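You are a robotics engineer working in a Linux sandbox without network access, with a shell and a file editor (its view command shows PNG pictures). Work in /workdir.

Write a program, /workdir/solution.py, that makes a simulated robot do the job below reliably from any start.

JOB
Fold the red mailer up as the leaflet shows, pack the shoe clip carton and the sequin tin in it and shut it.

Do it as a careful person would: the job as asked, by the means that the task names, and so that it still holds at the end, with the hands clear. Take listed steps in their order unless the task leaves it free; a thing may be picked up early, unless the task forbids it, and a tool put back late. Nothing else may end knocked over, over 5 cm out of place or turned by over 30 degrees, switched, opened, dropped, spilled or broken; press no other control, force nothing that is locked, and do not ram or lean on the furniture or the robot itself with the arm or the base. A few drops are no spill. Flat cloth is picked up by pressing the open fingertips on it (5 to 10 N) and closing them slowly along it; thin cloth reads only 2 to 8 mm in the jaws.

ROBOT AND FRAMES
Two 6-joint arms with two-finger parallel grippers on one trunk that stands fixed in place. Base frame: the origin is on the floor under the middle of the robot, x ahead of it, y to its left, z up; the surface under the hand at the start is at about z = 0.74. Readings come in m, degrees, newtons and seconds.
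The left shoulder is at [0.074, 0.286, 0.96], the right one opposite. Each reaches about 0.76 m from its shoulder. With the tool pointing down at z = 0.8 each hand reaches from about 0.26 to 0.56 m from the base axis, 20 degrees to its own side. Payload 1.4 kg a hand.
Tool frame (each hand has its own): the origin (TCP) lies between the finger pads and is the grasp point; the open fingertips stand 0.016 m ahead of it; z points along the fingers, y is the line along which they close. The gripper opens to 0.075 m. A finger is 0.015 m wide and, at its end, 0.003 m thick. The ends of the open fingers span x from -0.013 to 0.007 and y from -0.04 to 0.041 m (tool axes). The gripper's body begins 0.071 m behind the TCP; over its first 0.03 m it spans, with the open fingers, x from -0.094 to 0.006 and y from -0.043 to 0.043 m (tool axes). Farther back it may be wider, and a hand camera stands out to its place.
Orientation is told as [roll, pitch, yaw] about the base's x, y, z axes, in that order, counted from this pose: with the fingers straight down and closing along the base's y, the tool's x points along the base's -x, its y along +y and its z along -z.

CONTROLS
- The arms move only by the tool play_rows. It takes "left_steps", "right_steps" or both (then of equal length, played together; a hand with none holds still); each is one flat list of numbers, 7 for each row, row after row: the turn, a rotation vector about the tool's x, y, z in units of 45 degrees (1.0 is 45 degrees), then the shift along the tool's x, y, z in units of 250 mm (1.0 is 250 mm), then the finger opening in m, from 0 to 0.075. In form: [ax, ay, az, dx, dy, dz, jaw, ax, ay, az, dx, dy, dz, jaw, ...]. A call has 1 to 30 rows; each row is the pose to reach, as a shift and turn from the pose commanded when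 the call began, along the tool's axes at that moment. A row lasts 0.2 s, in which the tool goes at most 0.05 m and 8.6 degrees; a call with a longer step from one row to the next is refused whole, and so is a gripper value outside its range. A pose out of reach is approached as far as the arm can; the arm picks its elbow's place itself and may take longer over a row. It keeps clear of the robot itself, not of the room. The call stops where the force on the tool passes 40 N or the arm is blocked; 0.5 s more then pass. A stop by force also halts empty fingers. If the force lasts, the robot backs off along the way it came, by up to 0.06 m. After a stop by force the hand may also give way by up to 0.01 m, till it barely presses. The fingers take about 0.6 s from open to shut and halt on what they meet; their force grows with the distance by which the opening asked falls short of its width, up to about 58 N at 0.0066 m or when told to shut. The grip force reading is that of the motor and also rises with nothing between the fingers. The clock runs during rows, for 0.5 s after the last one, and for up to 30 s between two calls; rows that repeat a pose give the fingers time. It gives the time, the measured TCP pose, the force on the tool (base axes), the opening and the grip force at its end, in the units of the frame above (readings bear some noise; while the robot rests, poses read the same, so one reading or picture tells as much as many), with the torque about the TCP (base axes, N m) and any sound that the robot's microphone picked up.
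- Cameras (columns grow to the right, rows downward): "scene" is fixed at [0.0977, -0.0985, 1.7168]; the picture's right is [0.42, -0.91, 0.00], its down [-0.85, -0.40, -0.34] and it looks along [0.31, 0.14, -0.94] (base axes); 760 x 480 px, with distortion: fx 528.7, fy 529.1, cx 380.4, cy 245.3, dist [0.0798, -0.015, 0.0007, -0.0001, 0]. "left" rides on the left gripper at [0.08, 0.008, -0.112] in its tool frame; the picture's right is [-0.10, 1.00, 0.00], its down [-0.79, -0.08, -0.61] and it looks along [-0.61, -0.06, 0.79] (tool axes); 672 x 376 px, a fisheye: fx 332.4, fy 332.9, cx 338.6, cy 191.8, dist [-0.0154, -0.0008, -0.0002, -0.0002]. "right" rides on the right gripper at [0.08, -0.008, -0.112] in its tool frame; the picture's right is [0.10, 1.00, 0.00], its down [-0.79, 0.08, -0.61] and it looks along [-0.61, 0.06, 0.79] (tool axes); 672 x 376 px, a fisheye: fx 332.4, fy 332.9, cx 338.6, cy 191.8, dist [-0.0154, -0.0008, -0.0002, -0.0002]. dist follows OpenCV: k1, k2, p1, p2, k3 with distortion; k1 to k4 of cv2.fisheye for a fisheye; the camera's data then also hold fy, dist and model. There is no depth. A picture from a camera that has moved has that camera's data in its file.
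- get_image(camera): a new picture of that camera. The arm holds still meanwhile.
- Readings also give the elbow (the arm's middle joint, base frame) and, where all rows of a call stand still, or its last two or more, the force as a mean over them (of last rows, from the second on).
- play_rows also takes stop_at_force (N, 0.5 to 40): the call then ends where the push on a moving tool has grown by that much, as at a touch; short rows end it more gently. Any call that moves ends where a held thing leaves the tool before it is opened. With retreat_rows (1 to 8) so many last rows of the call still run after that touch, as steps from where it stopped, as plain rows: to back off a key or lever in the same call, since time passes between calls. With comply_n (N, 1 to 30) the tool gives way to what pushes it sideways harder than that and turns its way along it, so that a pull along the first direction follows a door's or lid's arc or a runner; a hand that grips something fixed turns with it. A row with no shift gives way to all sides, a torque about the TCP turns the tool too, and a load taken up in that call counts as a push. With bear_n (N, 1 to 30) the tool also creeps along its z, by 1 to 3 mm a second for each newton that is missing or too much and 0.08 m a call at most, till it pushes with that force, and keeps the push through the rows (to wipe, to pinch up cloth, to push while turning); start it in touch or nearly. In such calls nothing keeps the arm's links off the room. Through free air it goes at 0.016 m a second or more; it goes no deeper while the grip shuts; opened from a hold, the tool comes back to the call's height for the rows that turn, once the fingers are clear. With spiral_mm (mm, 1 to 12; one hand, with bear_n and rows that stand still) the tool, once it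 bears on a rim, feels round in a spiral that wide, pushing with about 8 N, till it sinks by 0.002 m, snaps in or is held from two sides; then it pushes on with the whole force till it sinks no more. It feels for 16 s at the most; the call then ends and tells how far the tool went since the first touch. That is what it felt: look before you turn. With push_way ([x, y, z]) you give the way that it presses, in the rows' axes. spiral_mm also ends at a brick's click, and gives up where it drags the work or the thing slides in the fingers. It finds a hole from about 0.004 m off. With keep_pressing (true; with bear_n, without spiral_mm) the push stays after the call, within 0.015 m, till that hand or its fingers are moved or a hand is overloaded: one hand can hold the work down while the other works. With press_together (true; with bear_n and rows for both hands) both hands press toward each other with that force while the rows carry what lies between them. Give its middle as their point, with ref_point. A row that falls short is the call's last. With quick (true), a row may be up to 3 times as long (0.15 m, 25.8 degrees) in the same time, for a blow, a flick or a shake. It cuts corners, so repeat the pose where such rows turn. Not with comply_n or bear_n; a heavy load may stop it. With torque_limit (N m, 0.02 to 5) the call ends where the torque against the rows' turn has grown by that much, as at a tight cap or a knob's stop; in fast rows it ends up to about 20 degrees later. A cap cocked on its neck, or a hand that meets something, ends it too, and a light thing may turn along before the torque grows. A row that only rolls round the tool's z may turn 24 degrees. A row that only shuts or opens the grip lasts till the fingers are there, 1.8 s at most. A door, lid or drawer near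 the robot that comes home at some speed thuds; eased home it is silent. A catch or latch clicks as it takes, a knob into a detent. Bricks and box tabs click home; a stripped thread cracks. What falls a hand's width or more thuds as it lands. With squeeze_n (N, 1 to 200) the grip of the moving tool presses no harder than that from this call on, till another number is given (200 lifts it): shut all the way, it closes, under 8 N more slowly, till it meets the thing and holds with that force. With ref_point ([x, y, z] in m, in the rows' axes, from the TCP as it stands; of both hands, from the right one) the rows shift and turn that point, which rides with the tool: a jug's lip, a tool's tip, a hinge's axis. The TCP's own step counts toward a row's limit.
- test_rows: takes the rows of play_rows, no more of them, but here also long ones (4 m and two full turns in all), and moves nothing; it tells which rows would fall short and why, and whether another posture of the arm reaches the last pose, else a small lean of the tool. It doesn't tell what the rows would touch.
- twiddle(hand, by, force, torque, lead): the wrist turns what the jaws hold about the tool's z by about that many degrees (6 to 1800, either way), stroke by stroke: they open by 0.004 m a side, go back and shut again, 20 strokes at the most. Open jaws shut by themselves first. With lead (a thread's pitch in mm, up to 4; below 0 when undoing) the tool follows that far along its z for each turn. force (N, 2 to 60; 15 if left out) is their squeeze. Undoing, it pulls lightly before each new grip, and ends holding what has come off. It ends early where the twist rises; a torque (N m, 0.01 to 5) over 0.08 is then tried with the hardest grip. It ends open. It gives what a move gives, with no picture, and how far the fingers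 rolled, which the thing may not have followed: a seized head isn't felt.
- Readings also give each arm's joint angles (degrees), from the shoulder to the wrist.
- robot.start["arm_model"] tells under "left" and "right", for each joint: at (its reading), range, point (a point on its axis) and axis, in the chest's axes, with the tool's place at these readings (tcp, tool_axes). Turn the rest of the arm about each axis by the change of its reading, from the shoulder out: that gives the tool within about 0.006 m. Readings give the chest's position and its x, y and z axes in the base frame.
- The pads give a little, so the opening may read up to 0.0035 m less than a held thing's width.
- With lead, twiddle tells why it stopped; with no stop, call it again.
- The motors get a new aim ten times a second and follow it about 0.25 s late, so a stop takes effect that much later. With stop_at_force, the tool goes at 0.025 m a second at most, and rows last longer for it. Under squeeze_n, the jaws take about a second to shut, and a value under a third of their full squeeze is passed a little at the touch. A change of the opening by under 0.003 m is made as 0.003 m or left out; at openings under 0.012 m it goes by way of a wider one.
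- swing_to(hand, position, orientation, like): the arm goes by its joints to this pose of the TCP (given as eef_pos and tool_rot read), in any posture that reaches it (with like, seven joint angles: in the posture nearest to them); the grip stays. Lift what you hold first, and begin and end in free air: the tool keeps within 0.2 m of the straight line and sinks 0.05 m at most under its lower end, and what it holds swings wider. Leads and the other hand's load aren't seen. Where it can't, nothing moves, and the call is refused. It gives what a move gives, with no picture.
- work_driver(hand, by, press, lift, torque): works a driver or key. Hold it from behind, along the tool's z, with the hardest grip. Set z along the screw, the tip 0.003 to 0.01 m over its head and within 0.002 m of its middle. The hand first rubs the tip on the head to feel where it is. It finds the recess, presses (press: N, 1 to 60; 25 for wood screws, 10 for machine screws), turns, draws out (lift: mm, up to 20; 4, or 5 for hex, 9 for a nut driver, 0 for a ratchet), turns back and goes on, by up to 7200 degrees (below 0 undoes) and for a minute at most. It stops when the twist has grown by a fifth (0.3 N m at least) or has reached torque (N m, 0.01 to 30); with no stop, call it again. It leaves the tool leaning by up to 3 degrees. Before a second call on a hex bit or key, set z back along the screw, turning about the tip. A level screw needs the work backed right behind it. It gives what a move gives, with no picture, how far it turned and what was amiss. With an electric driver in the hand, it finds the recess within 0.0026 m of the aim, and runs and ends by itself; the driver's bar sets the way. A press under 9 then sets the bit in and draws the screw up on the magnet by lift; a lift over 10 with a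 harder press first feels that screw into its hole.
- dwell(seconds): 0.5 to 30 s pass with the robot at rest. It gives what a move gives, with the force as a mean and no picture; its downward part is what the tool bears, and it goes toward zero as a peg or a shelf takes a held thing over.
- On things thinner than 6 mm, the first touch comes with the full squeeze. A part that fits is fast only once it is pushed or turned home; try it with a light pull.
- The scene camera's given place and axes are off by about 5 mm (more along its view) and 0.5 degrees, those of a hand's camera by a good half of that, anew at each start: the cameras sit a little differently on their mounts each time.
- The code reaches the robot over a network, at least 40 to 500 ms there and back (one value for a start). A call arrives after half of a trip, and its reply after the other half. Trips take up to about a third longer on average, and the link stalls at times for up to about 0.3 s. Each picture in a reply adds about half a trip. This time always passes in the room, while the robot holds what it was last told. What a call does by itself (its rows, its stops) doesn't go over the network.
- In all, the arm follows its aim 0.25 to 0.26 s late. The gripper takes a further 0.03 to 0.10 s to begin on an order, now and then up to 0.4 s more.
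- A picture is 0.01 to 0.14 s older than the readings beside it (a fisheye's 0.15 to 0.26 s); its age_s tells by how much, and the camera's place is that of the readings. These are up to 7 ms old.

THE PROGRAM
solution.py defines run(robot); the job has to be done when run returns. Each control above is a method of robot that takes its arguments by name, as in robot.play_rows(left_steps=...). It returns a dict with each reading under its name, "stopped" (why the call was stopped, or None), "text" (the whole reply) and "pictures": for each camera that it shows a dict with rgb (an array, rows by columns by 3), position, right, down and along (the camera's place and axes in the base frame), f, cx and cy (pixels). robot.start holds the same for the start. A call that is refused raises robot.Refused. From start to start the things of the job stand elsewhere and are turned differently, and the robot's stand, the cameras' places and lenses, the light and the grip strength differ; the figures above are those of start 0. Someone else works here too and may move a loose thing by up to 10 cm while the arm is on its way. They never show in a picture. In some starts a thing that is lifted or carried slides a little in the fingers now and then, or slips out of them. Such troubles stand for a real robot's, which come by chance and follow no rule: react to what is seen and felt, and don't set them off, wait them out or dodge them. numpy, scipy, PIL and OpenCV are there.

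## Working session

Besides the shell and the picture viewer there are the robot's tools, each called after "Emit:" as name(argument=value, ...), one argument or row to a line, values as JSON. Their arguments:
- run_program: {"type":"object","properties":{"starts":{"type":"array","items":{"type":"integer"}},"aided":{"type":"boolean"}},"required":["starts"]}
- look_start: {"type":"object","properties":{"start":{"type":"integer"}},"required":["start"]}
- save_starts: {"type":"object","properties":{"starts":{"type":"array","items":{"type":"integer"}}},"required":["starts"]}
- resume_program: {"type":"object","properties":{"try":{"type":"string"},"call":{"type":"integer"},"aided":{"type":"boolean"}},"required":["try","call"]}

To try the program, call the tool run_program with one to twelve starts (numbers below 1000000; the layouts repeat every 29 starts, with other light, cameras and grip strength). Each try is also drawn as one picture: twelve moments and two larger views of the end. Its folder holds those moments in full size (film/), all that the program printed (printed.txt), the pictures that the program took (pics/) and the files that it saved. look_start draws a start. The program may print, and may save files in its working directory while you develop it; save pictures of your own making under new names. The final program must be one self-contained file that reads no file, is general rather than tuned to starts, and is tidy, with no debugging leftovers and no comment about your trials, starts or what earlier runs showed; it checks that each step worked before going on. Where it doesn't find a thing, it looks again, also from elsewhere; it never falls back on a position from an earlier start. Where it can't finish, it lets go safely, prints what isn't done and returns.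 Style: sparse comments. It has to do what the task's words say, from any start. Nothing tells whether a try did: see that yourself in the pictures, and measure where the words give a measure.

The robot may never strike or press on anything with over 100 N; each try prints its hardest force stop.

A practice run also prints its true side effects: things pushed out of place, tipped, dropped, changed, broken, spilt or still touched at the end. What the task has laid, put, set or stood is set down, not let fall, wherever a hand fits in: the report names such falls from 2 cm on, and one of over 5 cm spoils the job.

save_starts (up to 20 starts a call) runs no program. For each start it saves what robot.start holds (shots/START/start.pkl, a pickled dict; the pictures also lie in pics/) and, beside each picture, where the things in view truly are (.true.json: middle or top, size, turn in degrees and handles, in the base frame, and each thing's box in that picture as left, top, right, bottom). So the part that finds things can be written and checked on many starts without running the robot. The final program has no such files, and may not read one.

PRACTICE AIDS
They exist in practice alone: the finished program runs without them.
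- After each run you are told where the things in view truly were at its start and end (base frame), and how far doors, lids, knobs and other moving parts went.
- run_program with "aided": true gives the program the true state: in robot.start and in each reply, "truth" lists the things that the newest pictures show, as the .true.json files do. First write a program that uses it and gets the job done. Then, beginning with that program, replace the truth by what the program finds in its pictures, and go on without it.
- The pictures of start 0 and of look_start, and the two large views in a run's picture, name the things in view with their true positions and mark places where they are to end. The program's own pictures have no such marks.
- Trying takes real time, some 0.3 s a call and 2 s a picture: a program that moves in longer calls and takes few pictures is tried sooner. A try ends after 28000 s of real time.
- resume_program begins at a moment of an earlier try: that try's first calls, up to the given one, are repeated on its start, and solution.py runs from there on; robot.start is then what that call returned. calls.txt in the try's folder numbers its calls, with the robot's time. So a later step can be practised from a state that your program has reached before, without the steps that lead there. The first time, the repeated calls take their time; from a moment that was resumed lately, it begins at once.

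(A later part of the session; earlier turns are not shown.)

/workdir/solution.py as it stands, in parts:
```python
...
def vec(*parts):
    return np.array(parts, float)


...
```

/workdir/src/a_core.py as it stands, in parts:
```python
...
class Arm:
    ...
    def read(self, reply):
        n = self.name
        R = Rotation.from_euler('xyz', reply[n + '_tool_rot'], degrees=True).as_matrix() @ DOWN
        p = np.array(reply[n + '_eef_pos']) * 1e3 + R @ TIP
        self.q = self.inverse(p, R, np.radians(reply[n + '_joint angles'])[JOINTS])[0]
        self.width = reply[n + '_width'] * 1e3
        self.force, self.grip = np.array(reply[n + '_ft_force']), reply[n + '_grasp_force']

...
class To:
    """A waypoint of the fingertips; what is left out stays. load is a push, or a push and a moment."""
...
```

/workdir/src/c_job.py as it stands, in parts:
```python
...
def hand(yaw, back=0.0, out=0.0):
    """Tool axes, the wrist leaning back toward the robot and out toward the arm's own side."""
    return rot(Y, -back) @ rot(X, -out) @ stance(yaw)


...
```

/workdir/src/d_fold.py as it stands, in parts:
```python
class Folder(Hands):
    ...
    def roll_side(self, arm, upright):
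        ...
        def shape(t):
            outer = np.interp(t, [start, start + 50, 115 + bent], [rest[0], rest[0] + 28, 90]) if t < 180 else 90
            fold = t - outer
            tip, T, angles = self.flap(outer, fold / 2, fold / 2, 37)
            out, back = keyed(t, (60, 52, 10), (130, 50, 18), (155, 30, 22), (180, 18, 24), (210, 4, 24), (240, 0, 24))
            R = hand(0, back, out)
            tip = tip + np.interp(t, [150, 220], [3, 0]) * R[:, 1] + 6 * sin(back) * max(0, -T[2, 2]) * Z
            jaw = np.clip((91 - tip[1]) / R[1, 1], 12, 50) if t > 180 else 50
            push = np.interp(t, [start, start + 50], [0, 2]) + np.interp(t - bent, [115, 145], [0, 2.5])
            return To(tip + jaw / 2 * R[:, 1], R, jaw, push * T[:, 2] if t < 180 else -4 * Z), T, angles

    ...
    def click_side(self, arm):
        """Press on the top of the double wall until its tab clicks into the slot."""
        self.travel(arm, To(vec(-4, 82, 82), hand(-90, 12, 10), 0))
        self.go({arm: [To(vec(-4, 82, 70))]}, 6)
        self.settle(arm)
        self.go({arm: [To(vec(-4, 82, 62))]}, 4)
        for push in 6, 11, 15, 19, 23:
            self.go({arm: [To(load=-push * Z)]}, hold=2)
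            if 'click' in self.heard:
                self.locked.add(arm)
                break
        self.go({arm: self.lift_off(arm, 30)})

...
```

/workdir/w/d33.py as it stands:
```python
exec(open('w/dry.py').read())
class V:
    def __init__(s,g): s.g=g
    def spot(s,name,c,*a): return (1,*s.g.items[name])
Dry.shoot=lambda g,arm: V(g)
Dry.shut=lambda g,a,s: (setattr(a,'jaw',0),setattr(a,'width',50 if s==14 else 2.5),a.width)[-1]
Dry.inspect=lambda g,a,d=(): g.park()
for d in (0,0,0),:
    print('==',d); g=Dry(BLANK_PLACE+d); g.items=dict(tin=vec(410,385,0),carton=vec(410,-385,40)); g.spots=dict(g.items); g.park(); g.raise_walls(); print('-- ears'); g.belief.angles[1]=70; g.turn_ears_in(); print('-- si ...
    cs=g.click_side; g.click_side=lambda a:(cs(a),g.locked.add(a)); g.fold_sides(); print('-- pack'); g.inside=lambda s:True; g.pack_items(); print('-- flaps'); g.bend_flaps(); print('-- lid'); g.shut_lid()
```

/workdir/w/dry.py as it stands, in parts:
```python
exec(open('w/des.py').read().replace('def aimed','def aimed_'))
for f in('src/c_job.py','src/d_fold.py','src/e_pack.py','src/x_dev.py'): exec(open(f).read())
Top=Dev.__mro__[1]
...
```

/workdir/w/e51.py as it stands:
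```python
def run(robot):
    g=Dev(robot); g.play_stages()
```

```bash
cd /workdir && cat src/x_dev.py
```

```text
import re, pickle, os, sys, time, copy
np.set_printoptions(precision=1, suppress=True, linewidth=220)
def ab(n): return ''.join(w[0] for w in n.split()) if ' ' in n else n[:2].replace('li','lid')
def ang(base=None,**k):
    a=np.zeros(16) if base is None else np.array(base,float)
    for n,v in k.items(): a[[ab(c) for c in CREASES].index(n)]=v
    return a
def ii(p): return '[%s]'%' '.join('%d'%round(x) for x in p)
TRUE={n:'red mailer '+(n+' wall' if n in('front','back') or n.endswith(('outer','inner')) else n.replace('top','wall top').replace('wing','lid wing').replace('tuck','tuck flap')) for n in CREASES}
_print=print
def print(*a,**k):
    if 'Dry' in globals() or 'samples' in globals() or globals().get('LOUD'): return _print(*a,**k)
    with open('log.txt','a') as f: _print(*a,file=f,**k)
class Spy:
    def __init__(s,robot):
        s._r=robot; s.start=robot.start; s.Refused=robot.Refused; s.truth={}; s.fresh=[]; s.n=0; s.clock=0; s.take(robot.start); s.shots=[]; s.last=np.zeros(16); s.lastp=np.zeros(4); s.text=''
    def take(s,r):
        s.clock=r.get('clock',s.clock); s.text=r['text']
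        if 'truth' in r:
            for t in r['truth']: s.truth[t['name']]=t
            s.fresh=[t['name'] for t in r['truth']]
        return r
    def __getattr__(s,k):
        def f(**a):
            s.n+=1; return s.take(getattr(s._r,k)(**a))
        return f
    def place(s):
        m=s.truth['red mailer']; return np.array([m['centre'][0]*1e3,m['centre'][1]*1e3,wrap(m['yaw']+90)])
    def item(s,n):
        for k,t in s.truth.items():
            if k.endswith(n): return np.array([t['centre'][0]*1e3,t['centre'][1]*1e3,t.get('yaw') or 0])
    def now(s): return np.array([s.truth[TRUE[n]]['now'] if TRUE[n] in s.truth else 0 for n in CREASES])
    def news(s):
        if 'red mailer' not in s.truth: return ''
        a=s.now(); k=np.abs(a-s.last)>1.5; s.last=np.where(k,a,s.last); p=np.r_[s.place(),s.truth['red mailer'].get('tilt') or 0]
        t=' '.join('%s%.0f'%(ab(n),x) for n,x,c in zip(CREASES,a,k) if c)
        if np.abs(p-s.lastp).max()>1.5: s.lastp=p; t+=' box'+ii(p)
        return t
class Dev(Job):
    fix=True; quiet=True; keep=True
    def __init__(g,robot):
        if robot.start['clock']>0: g.restore(Spy(robot))
        else: super().__init__(Spy(robot)); g.off=None
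        g.L,g.R=g.arms
    def save(g):
        rest={k:v for k,v in g.__dict__.items() if k in('spots','off')}
        pickle.dump(dict(arms=[a.__dict__ for a in g.arms],x=g.belief.x,P=g.belief.P,truth=g.robot.truth,n=g.robot.n,clock=g.robot.clock,rest=rest,locked=[a.name for a in g.locked]),open('state_%d.pkl'%g.robot.n,'wb'))
    def restore(g,spy):
        import base64; s=min((pickle.loads(base64.b64decode(t)) for t in STATES),key=lambda s:abs(s['clock']-spy.clock)+np.abs(s['arms'][0]['q']-Arm(spy.start,'left').q).sum()*99); g.robot=spy; spy.n=s['n']; spy.truth={**s['truth'],**spy.truth}; g.heard=''
        g.left,g.right=g.arms=[Arm.__new__(Arm) for _ in 'lr']; g.spots={}; g.carried=None; g.off=s.get('more',{}).get('off'); g.__dict__.update(s.get('rest',{}))
        for a,d in zip(g.arms,s['arms']): a.__dict__.update(d)
        g.locked={a for a in g.arms if a.name in s.get('locked',())}
        g.belief=Belief(g.arms); g.belief.x[:]=s['x']; g.belief.P=s['P']
        if abs(s['clock']-spy.clock)>2: print('CLOCK',s['clock'],spy.clock)
    def where(g):
        f=sys._getframe(2); o=[]
        while f and f.f_code.co_name!='run':
            if f.f_code.co_name not in('go','wait','move','look','tell','see','sweep','settle','travel','shut','shoot','<listcomp>','<genexpr>','demand'): o.append(f.f_code.co_name)
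            f=f.f_back
        return o[0] if o else 'run'
    def tell(g,tag,arms=(),force=False):
        t=''; news=g.robot.news(); heard=re.sub(r'stops so far: \d+, the hardest at \d+ N','',g.heard[getattr(g,'told',0) if len(g.heard)>=getattr(g,'told',0) else 0:]).strip()[:130]
        for a in arms:
            e=g.axes(a).T@(a.pose()[0]-a.aim[0]); t+=' %s%se%s'%(a.name[0],ii(g.aim(a).p),ii(e))+(' MISS%.0f'%a.miss if getattr(a,'miss',0)>1 else '')+(' w%.1f'%a.width if abs(a.width-a.jaw)>2 else '')
            force|=np.abs(e).max()>9 or getattr(a,'miss',0)>1
        g.save()
        if news or heard or force or not g.quiet: print('#%d %s%s | %s %s'%(g.robot.n,tag,t,news,heard))
        g.told=len(g.heard)
        if hasattr(g,'watch') and np.abs(g.robot.place()-g.watch[0]).max()>g.watch[1]: del g.watch; raise Stop('box moved')
    def move(g,paths,*a,**k):
        ok=super().move(paths,*a,**k); g.tell(g.where(),list(paths)); return ok
    def wait(g,s=.5): super().wait(s); g.tell('wait')
    def shoot(g,arm):
        v=super().shoot(arm); b=g.belief
        g.robot.shots.append(dict(n=g.robot.n,name=arm.name if arm else 'scene',where=g.where(),x=b.x.copy(),P=b.P.copy(),arms=[(a.q,a.lead,a.width) for a in g.arms],loads=[a.load for a in g.arms],truth=copy.deepcopy(g.robot.truth),fresh=g.robot.fresh,now=g.robot.now()))
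        pickle.dump(g.robot.shots,open('shots.pkl','wb')); spot=v.spot
        def told(name,*a):
            r=spot(name,*a); t=g.robot.item(name)
            print('#%d %s spot %s %s %.2f %s err%s'%(g.robot.n,g.where(),arm.name[0] if arm else 's',name,r[0],ii(r[1:]),'' if t is None else ii(np.r_[r[1:3]-t[:2],wrap(2*(r[3]-t[2]))/2*(name!='tin')]))); return r
        v.spot=told; return v
    def compare(g,tag,ok=True):
        b=g.belief
        if 'red mailer' not in g.robot.truth: g.tell(tag+ii(b.place)+ii(b.angles),force=True); return ok
        off=b.place-g.robot.place(); da=b.angles-g.robot.now(); jump=0*off if g.off is None else off-g.off
        bad=np.abs(jump*[1,1,2]).max()>7 or not ok; wrong=(np.abs(da)>np.where([n.endswith(('top','inner')) for n in CREASES],25,10))
        g.tell('%s %s off%s %s'%(tag,'' if ok else 'NOFIT',off,' '.join('%s%+.0f'%(ab(n),d) for n,d in zip(CREASES,da) if abs(d)>4))+(' WRONG' if bad or wrong.any() else ''),force=True)
        if g.fix and g.off is not None:
            if bad: b.reset(b.PLACE,g.robot.place()+g.off,[2,2,1])
            for i in np.nonzero(wrong)[0]: b.reset([b.ANGLES.start+i],g.robot.now()[i],2)
            ok=True
        if not bad: g.off=off
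        g.save(); return ok
    def see(g,arms,doubtful):
        t=time.process_time(); n=len(g.robot.shots); ok=super().see(arms,doubtful)
        for s in g.robot.shots[n:]: s['group']=n; s['doubtful']=[CREASES[g.crease(arms[0],name)] for name in doubtful]
        pickle.dump(g.robot.shots,open('shots.pkl','wb'))
        return g.compare('%s see%.2f t%.0f'%(g.where(),g.belief.share,time.process_time()-t),ok)
    def calibrate(g,*a):
        super().calibrate(*a); g.off=None; g.compare('calibrated '+str([a.errors[:6] for a in g.arms]).replace('array',''))
    def demand(g,c,t):
        if not c: print('#%d DEMAND %s:'%(g.robot.n,g.where()),t,g.robot.text[-150:] if 'short' in t else '')
        if not c and getattr(g,'strict',False): raise Stop(t)
        super().demand(c,t)
    def play_stages(g,a=0,b=9):
        try:
            for name,f in g.stages()[a:b]:
                print('== #%d t%.0f %s'%(g.robot.n,g.robot.clock,name)); f()
        except (Failed,Stop) as e: print('FAILED',e); _print('FAILED',name,e)
        _print(g.robot.n,ii(g.robot.now()))
        print('== #%d t%.0f end'%(g.robot.n,g.robot.clock),ii(g.robot.place()) if g.robot.truth else '',ii(g.robot.now()))
class Stop(Exception): pass
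```

```bash
cd /workdir && python - <<'E'
import re
p='src/d_fold.py'; s=open(p).read()
s=s.replace("(180, 18, 24), (210, 4, 24), (240, 0, 24))","(180, 18, 24), (210, 7, 23), (260, 0, 21))")
s=s.replace("To(vec(-4, 82, 82), hand(-90, 12, 10), 0)","To(vec(-4, 82, 82), hand(-90, 10, 18), 0)")
open(p,'w').write(s)
E
python w/d33.py 2>&1 | sed -n '/-- sides/,/-- pack/p' | grep -E "gap|J[0-9]|MISS|body|ext|sweep2|click" | cut -c1-170
```

```text
  sweep80 l gap21fing/rackC
  sweep230 l lfe2 lo3 lt5
  sweep260 l lfe0 lo1 lt3 li4
pinch_side:310 l lid5@[-12 83 14] lfe0@[-12 83 14] lbe5@[-12 83 14] lo0@[-12 83 14] lt0@[-12 83 14] li0@[-12 83 14] lw4@[-12 83 14] W-tuck6@[-12 83 14] tip-lfe0@[-12 83 1
click_side:318 l tip-lo0 tip-lt0 tip-li0
click_side:320 l tip-lo0 tip-lt0 tip-li0
click_side:320 l tip-lo0 tip-lt0 tip-li0
click_side:320 l tip-lo0 tip-lt0 tip-li0
click_side:320 l tip-lo0 tip-lt0 tip-li0
click_side:320 l tip-lo0 tip-lt0 tip-li0
click_side:324 l tip-lo0@[-4 82 62] tip-lt0@[-4 82 62] tip-li0@[-4 82 62]
  sweep80 r gap24fing/rackC rw3
  sweep230 r rfe2 ro3 rt5
  sweep260 r rfe0 ro1 rt3 ri4
pinch_side:310 r lid5@[-12 83 14] rfe0@[-12 83 14] rbe5@[-12 83 14] ro0@[-12 83 14] rt0@[-12 83 14] ri0@[-12 83 14] rw5@[-12 83 14] W-tuck9@[-12 83 14] tip-rfe0@[-12 83 1
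click_side:318 r tip-ro0 tip-rt0 tip-ri0
click_side:320 r tip-ro0 tip-rt0 tip-ri0
click_side:320 r tip-ro0 tip-rt0 tip-ri0
click_side:320 r tip-ro0 tip-rt0 tip-ri0
click_side:320 r tip-ro0 tip-rt0 tip-ri0
click_side:320 r tip-ro0 tip-rt0 tip-ri0
click_side:324 r tip-ro0@[-4 82 62] tip-rt0@[-4 82 62] tip-ri0@[-4 82 62]
```

```bash
cd /workdir && sed -i 's/(210, 7, 23), (260, 0, 21))/(210, 7, 24), (260, 0, 24))/' src/d_fold.py && python w/d33.py 2>&1 | sed -n '/-- sides/,/-- pack/p' | grep -E "gap|J[0-9]|MISS|body|ext|sweep2" | cut -c1-170; ./mk w/e51.py
```

```text
  sweep80 l gap21fing/rackC
  sweep230 l lfe2 lo3 lt5
  sweep260 l gap22l4/l4 lfe0 lo1 lt3 li4
pinch_side:307 l gap22l4/l4@[-18 82 25] lfe4@[-12 81 22] lo6@[-12 81 22] tip-lfe2@[-12 81 22] lt8@[-12 81 22]
pinch_side:309 l gap23l4/l4@[-12 81 22] lfe0@[-12 81 22] lo0@[-12 81 22] lt0@[-12 81 22] li0@[-12 81 22] tip-lfe0@[-12 82 17] tip-lo0@[-12 81 22] tip-li0@[-12 81 22] lbe7
pinch_side:310 l lfe0@[-12 83 14] lbe7@[-12 83 14] lo0@[-12 83 14] lt0@[-12 83 14] li0@[-12 83 14] tip-lfe0@[-12 83 14] tip-lbe1@[-12 83 14] tip-lo0@[-12 83 14] tip-li0@[
  sweep80 r gap24fing/rackC rw3
  sweep230 r rfe2 ro3 rt5
  sweep260 r gap23l4/l4 rfe0 ro1 rt3 ri4
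pinch_side:307 r gap23l4/l4@[-18 82 25] rfe4@[-12 81 22] ro6@[-12 81 22] tip-rfe2@[-12 81 22] rt8@[-12 81 22]
pinch_side:309 r gap23l4/l4@[-12 81 22] rfe0@[-12 81 22] ro0@[-12 81 22] rt0@[-12 81 22] ri0@[-12 81 22] tip-rfe0@[-12 82 17] tip-ro0@[-12 81 22] tip-ri0@[-12 81 22] rbe7
pinch_side:310 r rfe0@[-12 83 14] rbe7@[-12 83 14] ro0@[-12 83 14] rt0@[-12 83 14] ri0@[-12 83 14] tip-rfe0@[-12 83 14] tip-rbe1@[-12 83 14] tip-ro0@[-12 83 14] tip-ri0@[
```

Emit:
run_program(
  starts=[12,21,0,26,3,7,16,19],
  aided=true,
)

```text
start 12: the program ran to its end; ended at 98 s after 57 calls; force stops 0; side effects: none; picture: runs/080_start12/film.png
truly, at the start (base frame, m): red mailer middle [0.479, -0.153, 0.741], turned -113.0 degrees; shoe clip carton middle [0.482, -0.505, 0.748], turned -138.0 degrees; red mailer inside top [0.483, -0.155, 0.743], turned -113.0 degrees; sequin tin middle [0.446, 0.175, 0.748], turned -97.0 degrees; red mailer right inner wall middle [0.408, -0.322, 0.741], turned to -0.0 degrees (shut 90.0, open 0.0); red mailer right wall top middle [0.421, -0.292, 0.741], turned to -0.0 degrees (shut 90.0, open 0.0); red mailer right front ear middle [0.364, -0.221, 0.741], turned to -0.0 degrees (shut 90.0, open 0.0); red mailer right outer wall middle [0.433, -0.262, 0.741], turned to -0.0 degrees (shut 90.0, open 0.0); napkin middle [0.691, 0.461, 0.756], its own corners [[0.827, 0.459, 0.741], [0.727, 0.419, 0.742], [0.601, 0.522, 0.741], [0.707, 0.583, 0.741]], 31% lying open
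truly, at the end (base frame, m): red mailer middle [0.479, -0.153, 0.741], turned -113.0 degrees; shoe clip carton middle [0.406, -0.43, 0.748], turned 39.0 degrees; red mailer inside top [0.483, -0.155, 0.743], turned -113.0 degrees; sequin tin middle [0.389, 0.153, 0.748], turned -100.0 degrees; red mailer right front ear middle [0.364, -0.221, 0.741], turned to -0.0 degrees (shut 90.0, open 0.0); red mailer right wall top middle [0.421, -0.292, 0.741], turned to -0.0 degrees (shut 90.0, open 0.0); red mailer right outer wall middle [0.433, -0.262, 0.741], turned to -0.0 degrees (shut 90.0, open 0.0); red mailer right inner wall middle [0.408, -0.322, 0.741], turned to -0.0 degrees (shut 90.0, open 0.0); red mailer front wall middle [0.405, -0.122, 0.741], turned to 0.0 degrees (shut 90.0, open 0.0); red mailer right back ear middle [0.511, -0.283, 0.741], turned to 0.0 degrees (shut 90.0, open 0.0); napkin middle [0.691, 0.461, 0.756], its own corners [[0.827, 0.459, 0.741], [0.727, 0.419, 0.742], [0.601, 0.522, 0.741], [0.707, 0.583, 0.741]], 31% lying open; red mailer back wall middle [0.554, -0.185, 0.741], turned to -0.0 degrees (shut 90.0, open 0.0); red mailer left front ear middle [0.447, -0.023, 0.741], turned to -0.0 degrees (shut 90.0, open 0.0); red mailer right lid wing middle [0.589, -0.306, 0.741], turned to 0.0 degrees (shut 90.0, open 0.0); red mailer left outer wall middle [0.525, -0.044, 0.741], turned to -0.0 degrees (shut 90.0, open 0.0); red mailer lid middle [0.627, -0.215, 0.741], turned to -0.0 degrees (shut 90.0, open 0.0)
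truly, parts that move: red mailer right inner wall turns from 90 (shut) to 0 (open) degrees: -0 at the start, -0 to -0 on the way, -0 at the end; red mailer right wall top turns from 90 (shut) to 0 (open) degrees: -0 at the start, -0 to -0 on the way, -0 at the end; red mailer right front ear turns from 90 (shut) to 0 (open) degrees: -0 at the start, -0 to -0 on the way, -0 at the end; red mailer right outer wall turns from 90 (shut) to 0 (open) degrees: -0 at the start, -0 to -0 on the way, -0 at the end; red mailer front wall turns from 90 (shut) to 0 (open) degrees: 0 at the start, 0 to 0 on the way, 0 at the end; red mailer right back ear turns from 90 (shut) to 0 (open) degrees: 0 at the start, 0 to 0 on the way, 0 at the end; red mailer back wall turns from 90 (shut) to 0 (open) degrees: -0 at the start, -0 to -0 on the way, -0 at the end; red mailer left front ear turns from 90 (shut) to 0 (open) degrees: -0 at the start, -0 to -0 on the way, -0 at the end
FAILED laying the blank out the tin is not where it was set down
57 [0 0 0 0 0 0 0 0 0 0 0 0 0 0 0 0]

start 21: the program ran to its end; ended at 898 s after 502 calls; force stops 0; side effects: none; picture: runs/080_start21/film.png
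truly, at the start (base frame, m): red mailer middle [0.487, 0.084, 0.741], turned -110.0 degrees; shoe clip carton middle [0.501, -0.304, 0.748], turned -144.0 degrees; red mailer inside top [0.491, 0.083, 0.743], turned -110.0 degrees; sequin tin middle [0.552, 0.377, 0.748], turned -61.0 degrees; red mailer right inner wall middle [0.423, -0.087, 0.741], turned to -0.0 degrees (shut 90.0, open 0.0); red mailer right front ear middle [0.375, 0.012, 0.741], turned to -0.0 degrees (shut 90.0, open 0.0); red mailer right wall top middle [0.435, -0.057, 0.741], turned to -0.0 degrees (shut 90.0, open 0.0); red mailer right outer wall middle [0.446, -0.026, 0.741], turned to -0.0 degrees (shut 90.0, open 0.0); red mailer right back ear middle [0.524, -0.044, 0.741], turned to 0.0 degrees (shut 90.0, open 0.0); red mailer front wall middle [0.412, 0.113, 0.741], turned to 0.0 degrees (shut 90.0, open 0.0); red mailer back wall middle [0.563, 0.056, 0.741], turned to -0.0 degrees (shut 90.0, open 0.0); red mailer right lid wing middle [0.603, -0.064, 0.741], turned to 0.0 degrees (shut 90.0, open 0.0); red mailer left front ear middle [0.451, 0.213, 0.741], turned to -0.0 degrees (shut 90.0, open 0.0); red mailer lid middle [0.638, 0.028, 0.741], turned to -0.0 degrees (shut 90.0, open 0.0); red mailer left outer wall middle [0.529, 0.195, 0.741], turned to -0.0 degrees (shut 90.0, open 0.0); red mailer left back ear middle [0.6, 0.157, 0.741], turned to 0.0 degrees (shut 90.0, open 0.0)
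truly, at the end (base frame, m): red mailer middle [0.453, -0.006, 0.741], turned -97.0 degrees; shoe clip carton middle [0.406, -0.382, 0.748], turned -140.0 degrees; red mailer inside top [0.457, -0.006, 0.743], turned -97.0 degrees; sequin tin middle [0.412, 0.391, 0.748], turned -61.0 degrees; red mailer right inner wall middle [0.431, -0.187, 0.742], turned to -0.1 degrees (shut 90.0, open 0.0); red mailer right wall top middle [0.435, -0.155, 0.742], turned to 0.1 degrees (shut 90.0, open 0.0); red mailer left wall top middle [0.469, 0.119, 0.791], turned to 43.0 degrees (shut 90.0, open 0.0); red mailer right lid wing middle [0.515, -0.112, 0.848], turned to 0.1 degrees (shut 90.0, open 0.0); red mailer right outer wall middle [0.439, -0.123, 0.742], turned to 0.5 degrees (shut 90.0, open 0.0); red mailer left inner wall middle [0.466, 0.092, 0.804], turned to 66.0 degrees (shut 90.0, open 0.0); red mailer right front ear middle [0.41, -0.087, 0.772], turned to 86.6 degrees (shut 90.0, open 0.0); red mailer right back ear middle [0.478, -0.098, 0.773], turned to 79.9 degrees (shut 90.0, open 0.0); red mailer left outer wall middle [0.467, 0.101, 0.764], turned to 50.5 degrees (shut 90.0, open 0.0); red mailer left front ear middle [0.431, 0.084, 0.772], turned to 86.7 degrees (shut 90.0, open 0.0); red mailer left lid wing middle [0.539, 0.083, 0.848], turned to 0.2 degrees (shut 90.0, open 0.0); red mailer left back ear middle [0.5, 0.078, 0.773], turned to 79.2 degrees (shut 90.0, open 0.0)
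truly, parts that move: red mailer right inner wall turns from 90 (shut) to 0 (open) degrees: -0 at the start, -0.1 to -0 on the way, -0.1 at the end; red mailer right front ear turns from 90 (shut) to 0 (open) degrees: -0 at the start, -22.6 to 156.1 on the way, 86.6 at the end; red mailer right wall top turns from 90 (shut) to 0 (open) degrees: -0 at the start, -0 to 0.3 on the way, 0.1 at the end; red mailer right outer wall turns from 90 (shut) to 0 (open) degrees: -0 at the start, -0 to 1.3 on the way, 0.5 at the end; red mailer right back ear turns from 90 (shut) to 0 (open) degrees: 0 at the start, -1.1 to 142.7 on the way, 79.9 at the end; red mailer front wall turns from 90 (shut) to 0 (open) degrees: 0 at the start, 0 to 144.6 on the way, 82 at the end; red mailer back wall turns from 90 (shut) to 0 (open) degrees: -0 at the start, -0.1 to 140.9 on the way, 78.3 at the end; red mailer right lid wing turns from 90 (shut) to 0 (open) degrees: 0 at the start, 0 to 0.1 on the way, 0.1 at the end
FAILED folding the side walls it did not work in 4 tries
502 [82 78 0 -1 87 79 50 43 66 0 87 80 0 0 0 0]

start 0: the program ran to its end; ended at 271 s after 159 calls; force stops 0; side effects: none; picture: runs/080_start0/film.png
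truly, at the start (base frame, m): red mailer middle [0.334, -0.085, 0.741], turned -80.0 degrees; shoe clip carton middle [0.344, -0.351, 0.748], turned 165.0 degrees; red mailer inside top [0.337, -0.085, 0.743], turned -80.0 degrees; sequin tin middle [0.37, 0.195, 0.748], turned -64.0 degrees; red mailer left wall top middle [0.307, 0.063, 0.741], turned to -0.0 degrees (shut 90.0, open 0.0); red mailer left outer wall middle [0.313, 0.031, 0.741], turned to -0.0 degrees (shut 90.0, open 0.0); red mailer left front ear middle [0.237, 0.007, 0.741], turned to -0.0 degrees (shut 90.0, open 0.0); red mailer left inner wall middle [0.302, 0.095, 0.741], turned to -0.0 degrees (shut 90.0, open 0.0); red mailer left back ear middle [0.393, 0.034, 0.741], turned to 0.0 degrees (shut 90.0, open 0.0); red mailer right front ear middle [0.274, -0.205, 0.741], turned to -0.0 degrees (shut 90.0, open 0.0); red mailer right wall top middle [0.36, -0.234, 0.741], turned to -0.0 degrees (shut 90.0, open 0.0); red mailer right inner wall middle [0.365, -0.266, 0.741], turned to -0.0 degrees (shut 90.0, open 0.0); red mailer front wall middle [0.254, -0.099, 0.741], turned to 0.0 degrees (shut 90.0, open 0.0); red mailer right outer wall middle [0.354, -0.202, 0.741], turned to -0.0 degrees (shut 90.0, open 0.0); red mailer back wall middle [0.413, -0.071, 0.741], turned to -0.0 degrees (shut 90.0, open 0.0); red mailer right back ear middle [0.43, -0.178, 0.741], turned to 0.0 degrees (shut 90.0, open 0.0)
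truly, at the end (base frame, m): red mailer middle [0.384, -0.009, 0.742], turned -72.0 degrees; shoe clip carton middle [0.404, -0.382, 0.748], turned -140.0 degrees; red mailer inside top [0.388, -0.008, 0.743], turned -72.0 degrees; sequin tin middle [0.4, 0.391, 0.748], turned -34.0 degrees; red mailer right inner wall middle [0.441, -0.183, 0.742], turned to -0.0 degrees (shut 90.0, open 0.0); red mailer right front ear middle [0.351, -0.133, 0.763], turned to 0.1 degrees (shut 90.0, open 0.0); red mailer left inner wall middle [0.327, 0.165, 0.742], turned to -0.0 degrees (shut 90.0, open 0.0); red mailer right wall top middle [0.431, -0.153, 0.742], turned to 0.3 degrees (shut 90.0, open 0.0); red mailer left wall top middle [0.337, 0.134, 0.742], turned to 0.2 degrees (shut 90.0, open 0.0); red mailer right outer wall middle [0.42, -0.121, 0.742], turned to 0.2 degrees (shut 90.0, open 0.0); red mailer left back ear middle [0.426, 0.118, 0.742], turned to 0.0 degrees (shut 90.0, open 0.0); red mailer left outer wall middle [0.347, 0.103, 0.742], turned to 0.1 degrees (shut 90.0, open 0.0); red mailer left lid wing middle [0.506, 0.134, 0.742], turned to 0.0 degrees (shut 90.0, open 0.0); red mailer left front ear middle [0.284, 0.071, 0.763], turned to 0.0 degrees (shut 90.0, open 0.0); red mailer right back ear middle [0.493, -0.087, 0.742], turned to 0.1 degrees (shut 90.0, open 0.0); red mailer front wall middle [0.316, -0.031, 0.763], turned to 48.4 degrees (shut 90.0, open 0.0)
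truly, parts that move: red mailer left wall top turns from 90 (shut) to 0 (open) degrees: -0 at the start, -0 to 0.2 on the way, 0.2 at the end; red mailer left outer wall turns from 90 (shut) to 0 (open) degrees: -0 at the start, -0 to 0.1 on the way, 0.1 at the end; red mailer left front ear turns from 90 (shut) to 0 (open) degrees: -0 at the start, -0 to -0 on the way, 0 at the end; red mailer left inner wall turns from 90 (shut) to 0 (open) degrees: -0 at the start, -0 to -0 on the way, -0 at the end; red mailer left back ear turns from 90 (shut) to 0 (open) degrees: 0 at the start, 0 to 0 on the way, 0 at the end; red mailer right front ear turns from 90 (shut) to 0 (open) degrees: -0 at the start, -0 to 0.1 on the way, 0.1 at the end; red mailer right wall top turns from 90 (shut) to 0 (open) degrees: -0 at the start, -0 to 0.4 on the way, 0.3 at the end; red mailer right inner wall turns from 90 (shut) to 0 (open) degrees: -0 at the start, -0 to -0 on the way, -0 at the end
FAILED raising the front and back walls it did not work in 3 tries
159 [48 0 0 0 0 0 0 0 0 0 0 0 0 0 0 0]

start 26: the program ran to its end; ended at 382 s after 198 calls; force stops 2, the hardest at 40 N; side effects: none; picture: runs/080_start26/film.png
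truly, at the start (base frame, m): red mailer middle [0.452, -0.048, 0.741], turned -59.0 degrees; shoe clip carton middle [0.51, -0.447, 0.748], turned -150.0 degrees; red mailer inside top [0.455, -0.046, 0.743], turned -59.0 degrees; sequin tin middle [0.477, 0.259, 0.748], turned -126.0 degrees; red mailer left inner wall middle [0.358, 0.109, 0.741], turned to -0.0 degrees (shut 90.0, open 0.0); red mailer left wall top middle [0.375, 0.081, 0.741], turned to -0.0 degrees (shut 90.0, open 0.0); red mailer left outer wall middle [0.391, 0.053, 0.741], turned to -0.0 degrees (shut 90.0, open 0.0); red mailer right front ear middle [0.438, -0.182, 0.741], turned to -0.0 degrees (shut 90.0, open 0.0); red mailer left front ear middle [0.328, 0.003, 0.741], turned to -0.0 degrees (shut 90.0, open 0.0); red mailer front wall middle [0.382, -0.09, 0.741], turned to 0.0 degrees (shut 90.0, open 0.0); red mailer left back ear middle [0.465, 0.085, 0.741], turned to 0.0 degrees (shut 90.0, open 0.0); red mailer right outer wall middle [0.512, -0.15, 0.741], turned to -0.0 degrees (shut 90.0, open 0.0); red mailer right wall top middle [0.529, -0.178, 0.741], turned to -0.0 degrees (shut 90.0, open 0.0); red mailer right inner wall middle [0.545, -0.206, 0.741], turned to -0.0 degrees (shut 90.0, open 0.0); red mailer left lid wing middle [0.539, 0.118, 0.741], turned to 0.0 degrees (shut 90.0, open 0.0); red mailer back wall middle [0.521, -0.007, 0.741], turned to -0.0 degrees (shut 90.0, open 0.0)
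truly, at the end (base frame, m): red mailer middle [0.403, -0.007, 0.742], turned -70.0 degrees; shoe clip carton middle [0.406, -0.388, 0.748], turned -140.0 degrees; red mailer inside top [0.406, -0.005, 0.743], turned -70.0 degrees; sequin tin middle [0.404, 0.386, 0.748], turned -96.0 degrees; red mailer left inner wall middle [0.341, 0.165, 0.742], turned to 0.0 degrees (shut 90.0, open 0.0); red mailer right front ear middle [0.373, -0.132, 0.762], turned to 0.1 degrees (shut 90.0, open 0.0); red mailer right inner wall middle [0.465, -0.179, 0.742], turned to -0.1 degrees (shut 90.0, open 0.0); red mailer right wall top middle [0.454, -0.148, 0.742], turned to -0.0 degrees (shut 90.0, open 0.0); red mailer left wall top middle [0.351, 0.135, 0.742], turned to 0.1 degrees (shut 90.0, open 0.0); red mailer left back ear middle [0.441, 0.121, 0.742], turned to 0.0 degrees (shut 90.0, open 0.0); red mailer right outer wall middle [0.443, -0.118, 0.742], turned to 0.3 degrees (shut 90.0, open 0.0); red mailer left outer wall middle [0.363, 0.104, 0.742], turned to 0.3 degrees (shut 90.0, open 0.0); red mailer left lid wing middle [0.52, 0.141, 0.742], turned to 0.0 degrees (shut 90.0, open 0.0); red mailer left front ear middle [0.3, 0.071, 0.762], turned to 0.4 degrees (shut 90.0, open 0.0); red mailer right back ear middle [0.514, -0.081, 0.742], turned to 0.1 degrees (shut 90.0, open 0.0); red mailer front wall middle [0.335, -0.031, 0.763], turned to 46.9 degrees (shut 90.0, open 0.0)
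truly, parts that move: red mailer left inner wall turns from 90 (shut) to 0 (open) degrees: -0 at the start, -0 to -0 on the way, 0 at the end; red mailer left wall top turns from 90 (shut) to 0 (open) degrees: -0 at the start, -0 to 0.2 on the way, 0.1 at the end; red mailer left outer wall turns from 90 (shut) to 0 (open) degrees: -0 at the start, -0 to 0.9 on the way, 0.3 at the end; red mailer right front ear turns from 90 (shut) to 0 (open) degrees: -0 at the start, -0 to 0.1 on the way, 0.1 at the end; red mailer left front ear turns from 90 (shut) to 0 (open) degrees: -0 at the start, -0 to 0.4 on the way, 0.4 at the end; red mailer front wall turns from 90 (shut) to 0 (open) degrees: 0 at the start, 0 to 100 on the way, 46.9 at the end; red mailer left back ear turns from 90 (shut) to 0 (open) degrees: 0 at the start, 0 to 0 on the way, 0 at the end; red mailer right outer wall turns from 90 (shut) to 0 (open) degrees: -0 at the start, -0 to 0.4 on the way, 0.3 at the end
FAILED raising the front and back walls it did not work in 3 tries
198 [47 0 0 0 0 0 0 0 0 0 0 0 0 0 0 0]

start 3: the program ran to its end; ended at 935 s after 527 calls; force stops 0; side effects: none; picture: runs/080_start3/film.png
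truly, at the start (base frame, m): red mailer middle [0.429, 0.121, 0.741], turned -109.0 degrees; shoe clip carton middle [0.463, -0.22, 0.748], turned 52.0 degrees; red mailer inside top [0.432, 0.119, 0.743], turned -109.0 degrees; sequin tin middle [0.465, 0.395, 0.748], turned -94.0 degrees; red mailer left front ear middle [0.389, 0.248, 0.741], turned to -0.0 degrees (shut 90.0, open 0.0); red mailer front wall middle [0.352, 0.147, 0.741], turned to 0.0 degrees (shut 90.0, open 0.0); red mailer left outer wall middle [0.467, 0.232, 0.741], turned to -0.0 degrees (shut 90.0, open 0.0); red mailer left wall top middle [0.478, 0.263, 0.741], turned to -0.0 degrees (shut 90.0, open 0.0); red mailer left inner wall middle [0.489, 0.293, 0.741], turned to -0.0 degrees (shut 90.0, open 0.0); red mailer right front ear middle [0.318, 0.045, 0.741], turned to -0.0 degrees (shut 90.0, open 0.0); red mailer left back ear middle [0.539, 0.196, 0.741], turned to 0.0 degrees (shut 90.0, open 0.0); laundry tub middle [0.67, -0.542, 0.785], turned 0.0 degrees; blue t-shirt middle [0.68, -0.545, 0.776], its own corners (two of the hem, then the upper outer ends) [[0.675, -0.466, 0.745], [0.683, -0.538, 0.745], [0.581, -0.594, 0.745], [0.756, -0.49, 0.745]], the middle of its top edge [0.657, -0.629, 0.749], 20% lying open; red mailer back wall middle [0.505, 0.094, 0.741], turned to -0.0 degrees (shut 90.0, open 0.0); red mailer right outer wall middle [0.39, 0.009, 0.741], turned to -0.0 degrees (shut 90.0, open 0.0); red mailer right wall top middle [0.379, -0.022, 0.741], turned to -0.0 degrees (shut 90.0, open 0.0)
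truly, at the end (base frame, m): red mailer middle [0.437, 0.0, 0.741], turned -92.0 degrees; shoe clip carton middle [0.408, -0.386, 0.748], turned 41.0 degrees; red mailer inside top [0.441, 0.0, 0.743], turned -92.0 degrees; sequin tin middle [0.402, 0.4, 0.748], turned -94.0 degrees; red mailer right inner wall middle [0.432, -0.183, 0.743], turned to -0.1 degrees (shut 90.0, open 0.0); red mailer left wall top middle [0.441, 0.126, 0.791], turned to 38.8 degrees (shut 90.0, open 0.0); red mailer right wall top middle [0.433, -0.151, 0.742], turned to 0.2 degrees (shut 90.0, open 0.0); red mailer left inner wall middle [0.441, 0.099, 0.804], turned to 69.7 degrees (shut 90.0, open 0.0); red mailer right lid wing middle [0.508, -0.101, 0.848], turned to 0.0 degrees (shut 90.0, open 0.0); red mailer right outer wall middle [0.434, -0.118, 0.742], turned to 0.6 degrees (shut 90.0, open 0.0); red mailer left outer wall middle [0.441, 0.107, 0.765], turned to 50.8 degrees (shut 90.0, open 0.0); red mailer right front ear middle [0.402, -0.085, 0.772], turned to 86.6 degrees (shut 90.0, open 0.0); red mailer left front ear middle [0.407, 0.087, 0.772], turned to 86.7 degrees (shut 90.0, open 0.0); red mailer left lid wing middle [0.514, 0.096, 0.848], turned to 0.7 degrees (shut 90.0, open 0.0); red mailer right back ear middle [0.47, -0.091, 0.773], turned to 78.0 degrees (shut 90.0, open 0.0); red mailer left back ear middle [0.475, 0.086, 0.773], turned to 83.7 degrees (shut 90.0, open 0.0)
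truly, parts that move: red mailer left front ear turns from 90 (shut) to 0 (open) degrees: -0 at the start, -19.5 to 158.9 on the way, 86.7 at the end; red mailer front wall turns from 90 (shut) to 0 (open) degrees: 0 at the start, 0 to 144.5 on the way, 82.5 at the end; red mailer left outer wall turns from 90 (shut) to 0 (open) degrees: -0 at the start, -0.3 to 94.3 on the way, 50.8 at the end; red mailer left wall top turns from 90 (shut) to 0 (open) degrees: -0 at the start, -0 to 72.5 on the way, 38.8 at the end; red mailer left inner wall turns from 90 (shut) to 0 (open) degrees: -0 at the start, -0.1 to 117 on the way, 69.7 at the end; red mailer right front ear turns from 90 (shut) to 0 (open) degrees: -0 at the start, -22.9 to 155.8 on the way, 86.6 at the end; red mailer left back ear turns from 90 (shut) to 0 (open) degrees: 0 at the start, -18.3 to 149.4 on the way, 83.7 at the end; red mailer back wall turns from 90 (shut) to 0 (open) degrees: -0 at the start, -0.1 to 141.1 on the way, 78.5 at the end
FAILED folding the side walls it did not work in 4 tries
527 [82 78 0 -1 87 84 51 39 70 1 87 78 1 0 0 0]

start 7: the program ran to its end; ended at 320 s after 172 calls; force stops 0; side effects: none; picture: runs/080_start7/film.png
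truly, at the start (base frame, m): red mailer middle [0.392, 0.059, 0.741], turned -91.0 degrees; shoe clip carton middle [0.505, -0.282, 0.748], turned -129.0 degrees; red mailer inside top [0.396, 0.059, 0.743], turned -91.0 degrees; sequin tin middle [0.476, 0.313, 0.748], turned -119.0 degrees; red mailer left inner wall middle [0.394, 0.242, 0.741], turned to -0.0 degrees (shut 90.0, open 0.0); red mailer left wall top middle [0.394, 0.21, 0.741], turned to -0.0 degrees (shut 90.0, open 0.0); red mailer right inner wall middle [0.39, -0.123, 0.741], turned to -0.0 degrees (shut 90.0, open 0.0); red mailer left front ear middle [0.314, 0.168, 0.741], turned to -0.0 degrees (shut 90.0, open 0.0); red mailer left outer wall middle [0.393, 0.177, 0.741], turned to -0.0 degrees (shut 90.0, open 0.0); napkin middle [0.69, 0.611, 0.756], its own corners [[0.826, 0.61, 0.741], [0.727, 0.57, 0.742], [0.6, 0.672, 0.741], [0.706, 0.733, 0.741]], 31% lying open; red mailer right wall top middle [0.391, -0.091, 0.741], turned to -0.0 degrees (shut 90.0, open 0.0)
truly, at the end (base frame, m): red mailer middle [0.393, 0.007, 0.742], turned -74.0 degrees; shoe clip carton middle [0.407, -0.384, 0.748], turned -140.0 degrees; red mailer inside top [0.397, 0.008, 0.743], turned -74.0 degrees; sequin tin middle [0.405, 0.388, 0.748], turned -88.0 degrees; red mailer left inner wall middle [0.343, 0.183, 0.742], turned to -0.0 degrees (shut 90.0, open 0.0); red mailer right inner wall middle [0.443, -0.169, 0.742], turned to -0.0 degrees (shut 90.0, open 0.0); red mailer left wall top middle [0.352, 0.152, 0.742], turned to 0.2 degrees (shut 90.0, open 0.0); red mailer right front ear middle [0.354, -0.116, 0.762], turned to 0.0 degrees (shut 90.0, open 0.0); red mailer right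 wall top middle [0.434, -0.138, 0.742], turned to 0.2 degrees (shut 90.0, open 0.0); red mailer left back ear middle [0.44, 0.132, 0.742], turned to 0.1 degrees (shut 90.0, open 0.0); red mailer left outer wall middle [0.361, 0.12, 0.742], turned to 0.3 degrees (shut 90.0, open 0.0); red mailer right outer wall middle [0.425, -0.107, 0.742], turned to 0.1 degrees (shut 90.0, open 0.0); red mailer left lid wing middle [0.521, 0.145, 0.742], turned to 0.1 degrees (shut 90.0, open 0.0); red mailer left front ear middle [0.296, 0.091, 0.762], turned to 0.0 degrees (shut 90.0, open 0.0); red mailer right back ear middle [0.499, -0.075, 0.742], turned to 0.1 degrees (shut 90.0, open 0.0); red mailer front wall middle [0.324, -0.013, 0.763], turned to 46.9 degrees (shut 90.0, open 0.0)
truly, parts that move: red mailer left inner wall turns from 90 (shut) to 0 (open) degrees: -0 at the start, -0 to -0 on the way, -0 at the end; red mailer left wall top turns from 90 (shut) to 0 (open) degrees: -0 at the start, -0 to 0.3 on the way, 0.2 at the end; red mailer right inner wall turns from 90 (shut) to 0 (open) degrees: -0 at the start, -0 to -0 on the way, -0 at the end; red mailer left front ear turns from 90 (shut) to 0 (open) degrees: -0 at the start, -0 to 0.1 on the way, 0 at the end; red mailer left outer wall turns from 90 (shut) to 0 (open) degrees: -0 at the start, -0 to 0.4 on the way, 0.3 at the end; red mailer right wall top turns from 90 (shut) to 0 (open) degrees: -0 at the start, -0 to 0.3 on the way, 0.2 at the end; red mailer left back ear turns from 90 (shut) to 0 (open) degrees: 0 at the start, 0 to 0.1 on the way, 0.1 at the end; red mailer front wall turns from 90 (shut) to 0 (open) degrees: 0 at the start, 0 to 123.9 on the way, 46.9 at the end
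FAILED raising the front and back walls it did not work in 3 tries
172 [47 0 0 0 0 0 0 0 0 0 0 0 0 0 0 0]

start 16: the program ran to its end; ended at 287 s after 166 calls; force stops 0; side effects: none; picture: runs/080_start16/film.png
truly, at the start (base frame, m): red mailer middle [0.361, 0.074, 0.741], turned -59.0 degrees; shoe clip carton middle [0.434, -0.329, 0.748], turned 158.0 degrees; red mailer inside top [0.364, 0.076, 0.743], turned -59.0 degrees; sequin tin middle [0.464, 0.335, 0.748], turned -70.0 degrees; red mailer left back ear middle [0.374, 0.207, 0.741], turned to 0.0 degrees (shut 90.0, open 0.0); red mailer left lid wing middle [0.448, 0.24, 0.741], turned to 0.0 degrees (shut 90.0, open 0.0); red mailer left wall top middle [0.283, 0.203, 0.741], turned to -0.0 degrees (shut 90.0, open 0.0); red mailer left outer wall middle [0.3, 0.175, 0.741], turned to -0.0 degrees (shut 90.0, open 0.0); red mailer left inner wall middle [0.267, 0.231, 0.741], turned to -0.0 degrees (shut 90.0, open 0.0); red mailer back wall middle [0.43, 0.115, 0.741], turned to -0.0 degrees (shut 90.0, open 0.0); red mailer lid middle [0.498, 0.156, 0.741], turned to -0.0 degrees (shut 90.0, open 0.0); red mailer left front ear middle [0.237, 0.125, 0.741], turned to -0.0 degrees (shut 90.0, open 0.0); red mailer tuck flap middle [0.563, 0.194, 0.741], turned to -0.0 degrees (shut 90.0, open 0.0); red mailer front wall middle [0.291, 0.032, 0.741], turned to 0.0 degrees (shut 90.0, open 0.0); red mailer right back ear middle [0.484, 0.022, 0.741], turned to 0.0 degrees (shut 90.0, open 0.0); red mailer right lid wing middle [0.549, 0.071, 0.741], turned to 0.0 degrees (shut 90.0, open 0.0)
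truly, at the end (base frame, m): red mailer middle [0.388, 0.011, 0.742], turned -68.0 degrees; shoe clip carton middle [0.405, -0.39, 0.748], turned -140.0 degrees; red mailer inside top [0.392, 0.012, 0.743], turned -68.0 degrees; sequin tin middle [0.404, 0.387, 0.748], turned -40.0 degrees; red mailer left inner wall middle [0.321, 0.181, 0.742], turned to -0.0 degrees (shut 90.0, open 0.0); red mailer right inner wall middle [0.456, -0.159, 0.742], turned to -0.0 degrees (shut 90.0, open 0.0); red mailer right front ear middle [0.362, -0.115, 0.762], turned to 0.0 degrees (shut 90.0, open 0.0); red mailer left wall top middle [0.332, 0.151, 0.742], turned to 0.1 degrees (shut 90.0, open 0.0); red mailer left back ear middle [0.422, 0.14, 0.742], turned to 0.1 degrees (shut 90.0, open 0.0); red mailer right wall top middle [0.444, -0.129, 0.742], turned to 0.2 degrees (shut 90.0, open 0.0); red mailer left outer wall middle [0.344, 0.121, 0.742], turned to 0.2 degrees (shut 90.0, open 0.0); red mailer left lid wing middle [0.501, 0.162, 0.742], turned to 0.0 degrees (shut 90.0, open 0.0); red mailer right outer wall middle [0.432, -0.099, 0.742], turned to 0.1 degrees (shut 90.0, open 0.0); red mailer left front ear middle [0.283, 0.085, 0.762], turned to 0.0 degrees (shut 90.0, open 0.0); red mailer right back ear middle [0.502, -0.059, 0.742], turned to 0.0 degrees (shut 90.0, open 0.0); red mailer front wall middle [0.322, -0.015, 0.763], turned to 46.7 degrees (shut 90.0, open 0.0)
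truly, parts that move: red mailer left back ear turns from 90 (shut) to 0 (open) degrees: 0 at the start, 0 to 0.1 on the way, 0.1 at the end; red mailer left lid wing turns from 90 (shut) to 0 (open) degrees: 0 at the start, 0 to 0 on the way, 0 at the end; red mailer left wall top turns from 90 (shut) to 0 (open) degrees: -0 at the start, -0 to 0.2 on the way, 0.1 at the end; red mailer left outer wall turns from 90 (shut) to 0 (open) degrees: -0 at the start, -0 to 0.4 on the way, 0.2 at the end; red mailer left inner wall turns from 90 (shut) to 0 (open) degrees: -0 at the start, -0 to -0 on the way, -0 at the end; red mailer back wall turns from 90 (shut) to 0 (open) degrees: -0 at the start, -0 to 0.1 on the way, 0 at the end; red mailer lid turns from 90 (shut) to 0 (open) degrees: -0 at the start, -0 to -0 on the way, -0 at the end; red mailer left front ear turns from 90 (shut) to 0 (open) degrees: -0 at the start, -0 to 0.1 on the way, 0 at the end
FAILED raising the front and back walls it did not work in 3 tries
166 [47 0 0 0 0 0 0 0 0 0 0 0 0 0 0 0]

start 19: the program ran to its end; ended at 898 s after 482 calls; force stops 0; side effects: none; picture: runs/080_start19/film.png
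truly, at the start (base frame, m): red mailer middle [0.432, -0.006, 0.741], turned -106.0 degrees; shoe clip carton middle [0.393, -0.347, 0.748], turned 107.0 degrees; red mailer inside top [0.436, -0.007, 0.743], turned -106.0 degrees; sequin tin middle [0.396, 0.259, 0.748], turned -75.0 degrees; red mailer right front ear middle [0.326, -0.088, 0.741], turned to -0.0 degrees (shut 90.0, open 0.0); red mailer left front ear middle [0.385, 0.119, 0.741], turned to -0.0 degrees (shut 90.0, open 0.0); red mailer right wall top middle [0.39, -0.151, 0.741], turned to -0.0 degrees (shut 90.0, open 0.0); red mailer right inner wall middle [0.381, -0.182, 0.741], turned to -0.0 degrees (shut 90.0, open 0.0); red mailer right outer wall middle [0.399, -0.12, 0.741], turned to -0.0 degrees (shut 90.0, open 0.0); red mailer front wall middle [0.354, 0.016, 0.741], turned to 0.0 degrees (shut 90.0, open 0.0); red mailer left outer wall middle [0.465, 0.107, 0.741], turned to -0.0 degrees (shut 90.0, open 0.0); red mailer left wall top middle [0.474, 0.139, 0.741], turned to -0.0 degrees (shut 90.0, open 0.0); red mailer right back ear middle [0.479, -0.132, 0.741], turned to 0.0 degrees (shut 90.0, open 0.0); red mailer left inner wall middle [0.483, 0.169, 0.741], turned to -0.0 degrees (shut 90.0, open 0.0); red mailer back wall middle [0.51, -0.029, 0.741], turned to -0.0 degrees (shut 90.0, open 0.0); red mailer left back ear middle [0.538, 0.075, 0.741], turned to 0.0 degrees (shut 90.0, open 0.0)
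truly, at the end (base frame, m): red mailer middle [0.438, -0.011, 0.741], turned -91.0 degrees; shoe clip carton middle [0.404, -0.392, 0.748], turned 41.0 degrees; red mailer inside top [0.442, -0.011, 0.743], turned -91.0 degrees; sequin tin middle [0.405, 0.381, 0.748], turned -45.0 degrees; red mailer right inner wall middle [0.435, -0.194, 0.742], turned to -0.1 degrees (shut 90.0, open 0.0); red mailer left wall top middle [0.441, 0.115, 0.791], turned to 38.3 degrees (shut 90.0, open 0.0); red mailer right wall top middle [0.435, -0.162, 0.742], turned to 0.1 degrees (shut 90.0, open 0.0); red mailer left inner wall middle [0.44, 0.088, 0.804], turned to 70.0 degrees (shut 90.0, open 0.0); red mailer right lid wing middle [0.511, -0.111, 0.848], turned to -0.3 degrees (shut 90.0, open 0.0); red mailer right outer wall middle [0.436, -0.129, 0.742], turned to 0.4 degrees (shut 90.0, open 0.0); red mailer right front ear middle [0.404, -0.097, 0.772], turned to 85.6 degrees (shut 90.0, open 0.0); red mailer left outer wall middle [0.44, 0.096, 0.765], turned to 50.8 degrees (shut 90.0, open 0.0); red mailer left lid wing middle [0.515, 0.086, 0.848], turned to 1.0 degrees (shut 90.0, open 0.0); red mailer left front ear middle [0.407, 0.076, 0.772], turned to 86.8 degrees (shut 90.0, open 0.0); red mailer right back ear middle [0.472, -0.099, 0.774], turned to 83.7 degrees (shut 90.0, open 0.0); red mailer left back ear middle [0.475, 0.077, 0.773], turned to 80.3 degrees (shut 90.0, open 0.0)
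truly, parts that move: red mailer right front ear turns from 90 (shut) to 0 (open) degrees: -0 at the start, -22.8 to 153.8 on the way, 85.6 at the end; red mailer left front ear turns from 90 (shut) to 0 (open) degrees: -0 at the start, -18.9 to 160.4 on the way, 86.8 at the end; red mailer right wall top turns from 90 (shut) to 0 (open) degrees: -0 at the start, -0 to 0.3 on the way, 0.1 at the end; red mailer right inner wall turns from 90 (shut) to 0 (open) degrees: -0 at the start, -0.1 to 0.1 on the way, -0.1 at the end; red mailer right outer wall turns from 90 (shut) to 0 (open) degrees: -0 at the start, -0 to 2.7 on the way, 0.4 at the end; red mailer front wall turns from 90 (shut) to 0 (open) degrees: 0 at the start, 0 to 144.3 on the way, 82.9 at the end; red mailer left outer wall turns from 90 (shut) to 0 (open) degrees: -0 at the start, -0.3 to 94.1 on the way, 50.8 at the end; red mailer left wall top turns from 90 (shut) to 0 (open) degrees: -0 at the start, -0 to 72 on the way, 38.3 at the end
FAILED folding the side walls it did not work in 4 tries
482 [83 78 -1 -1 87 80 51 38 70 1 86 84 0 0 0 0]
```

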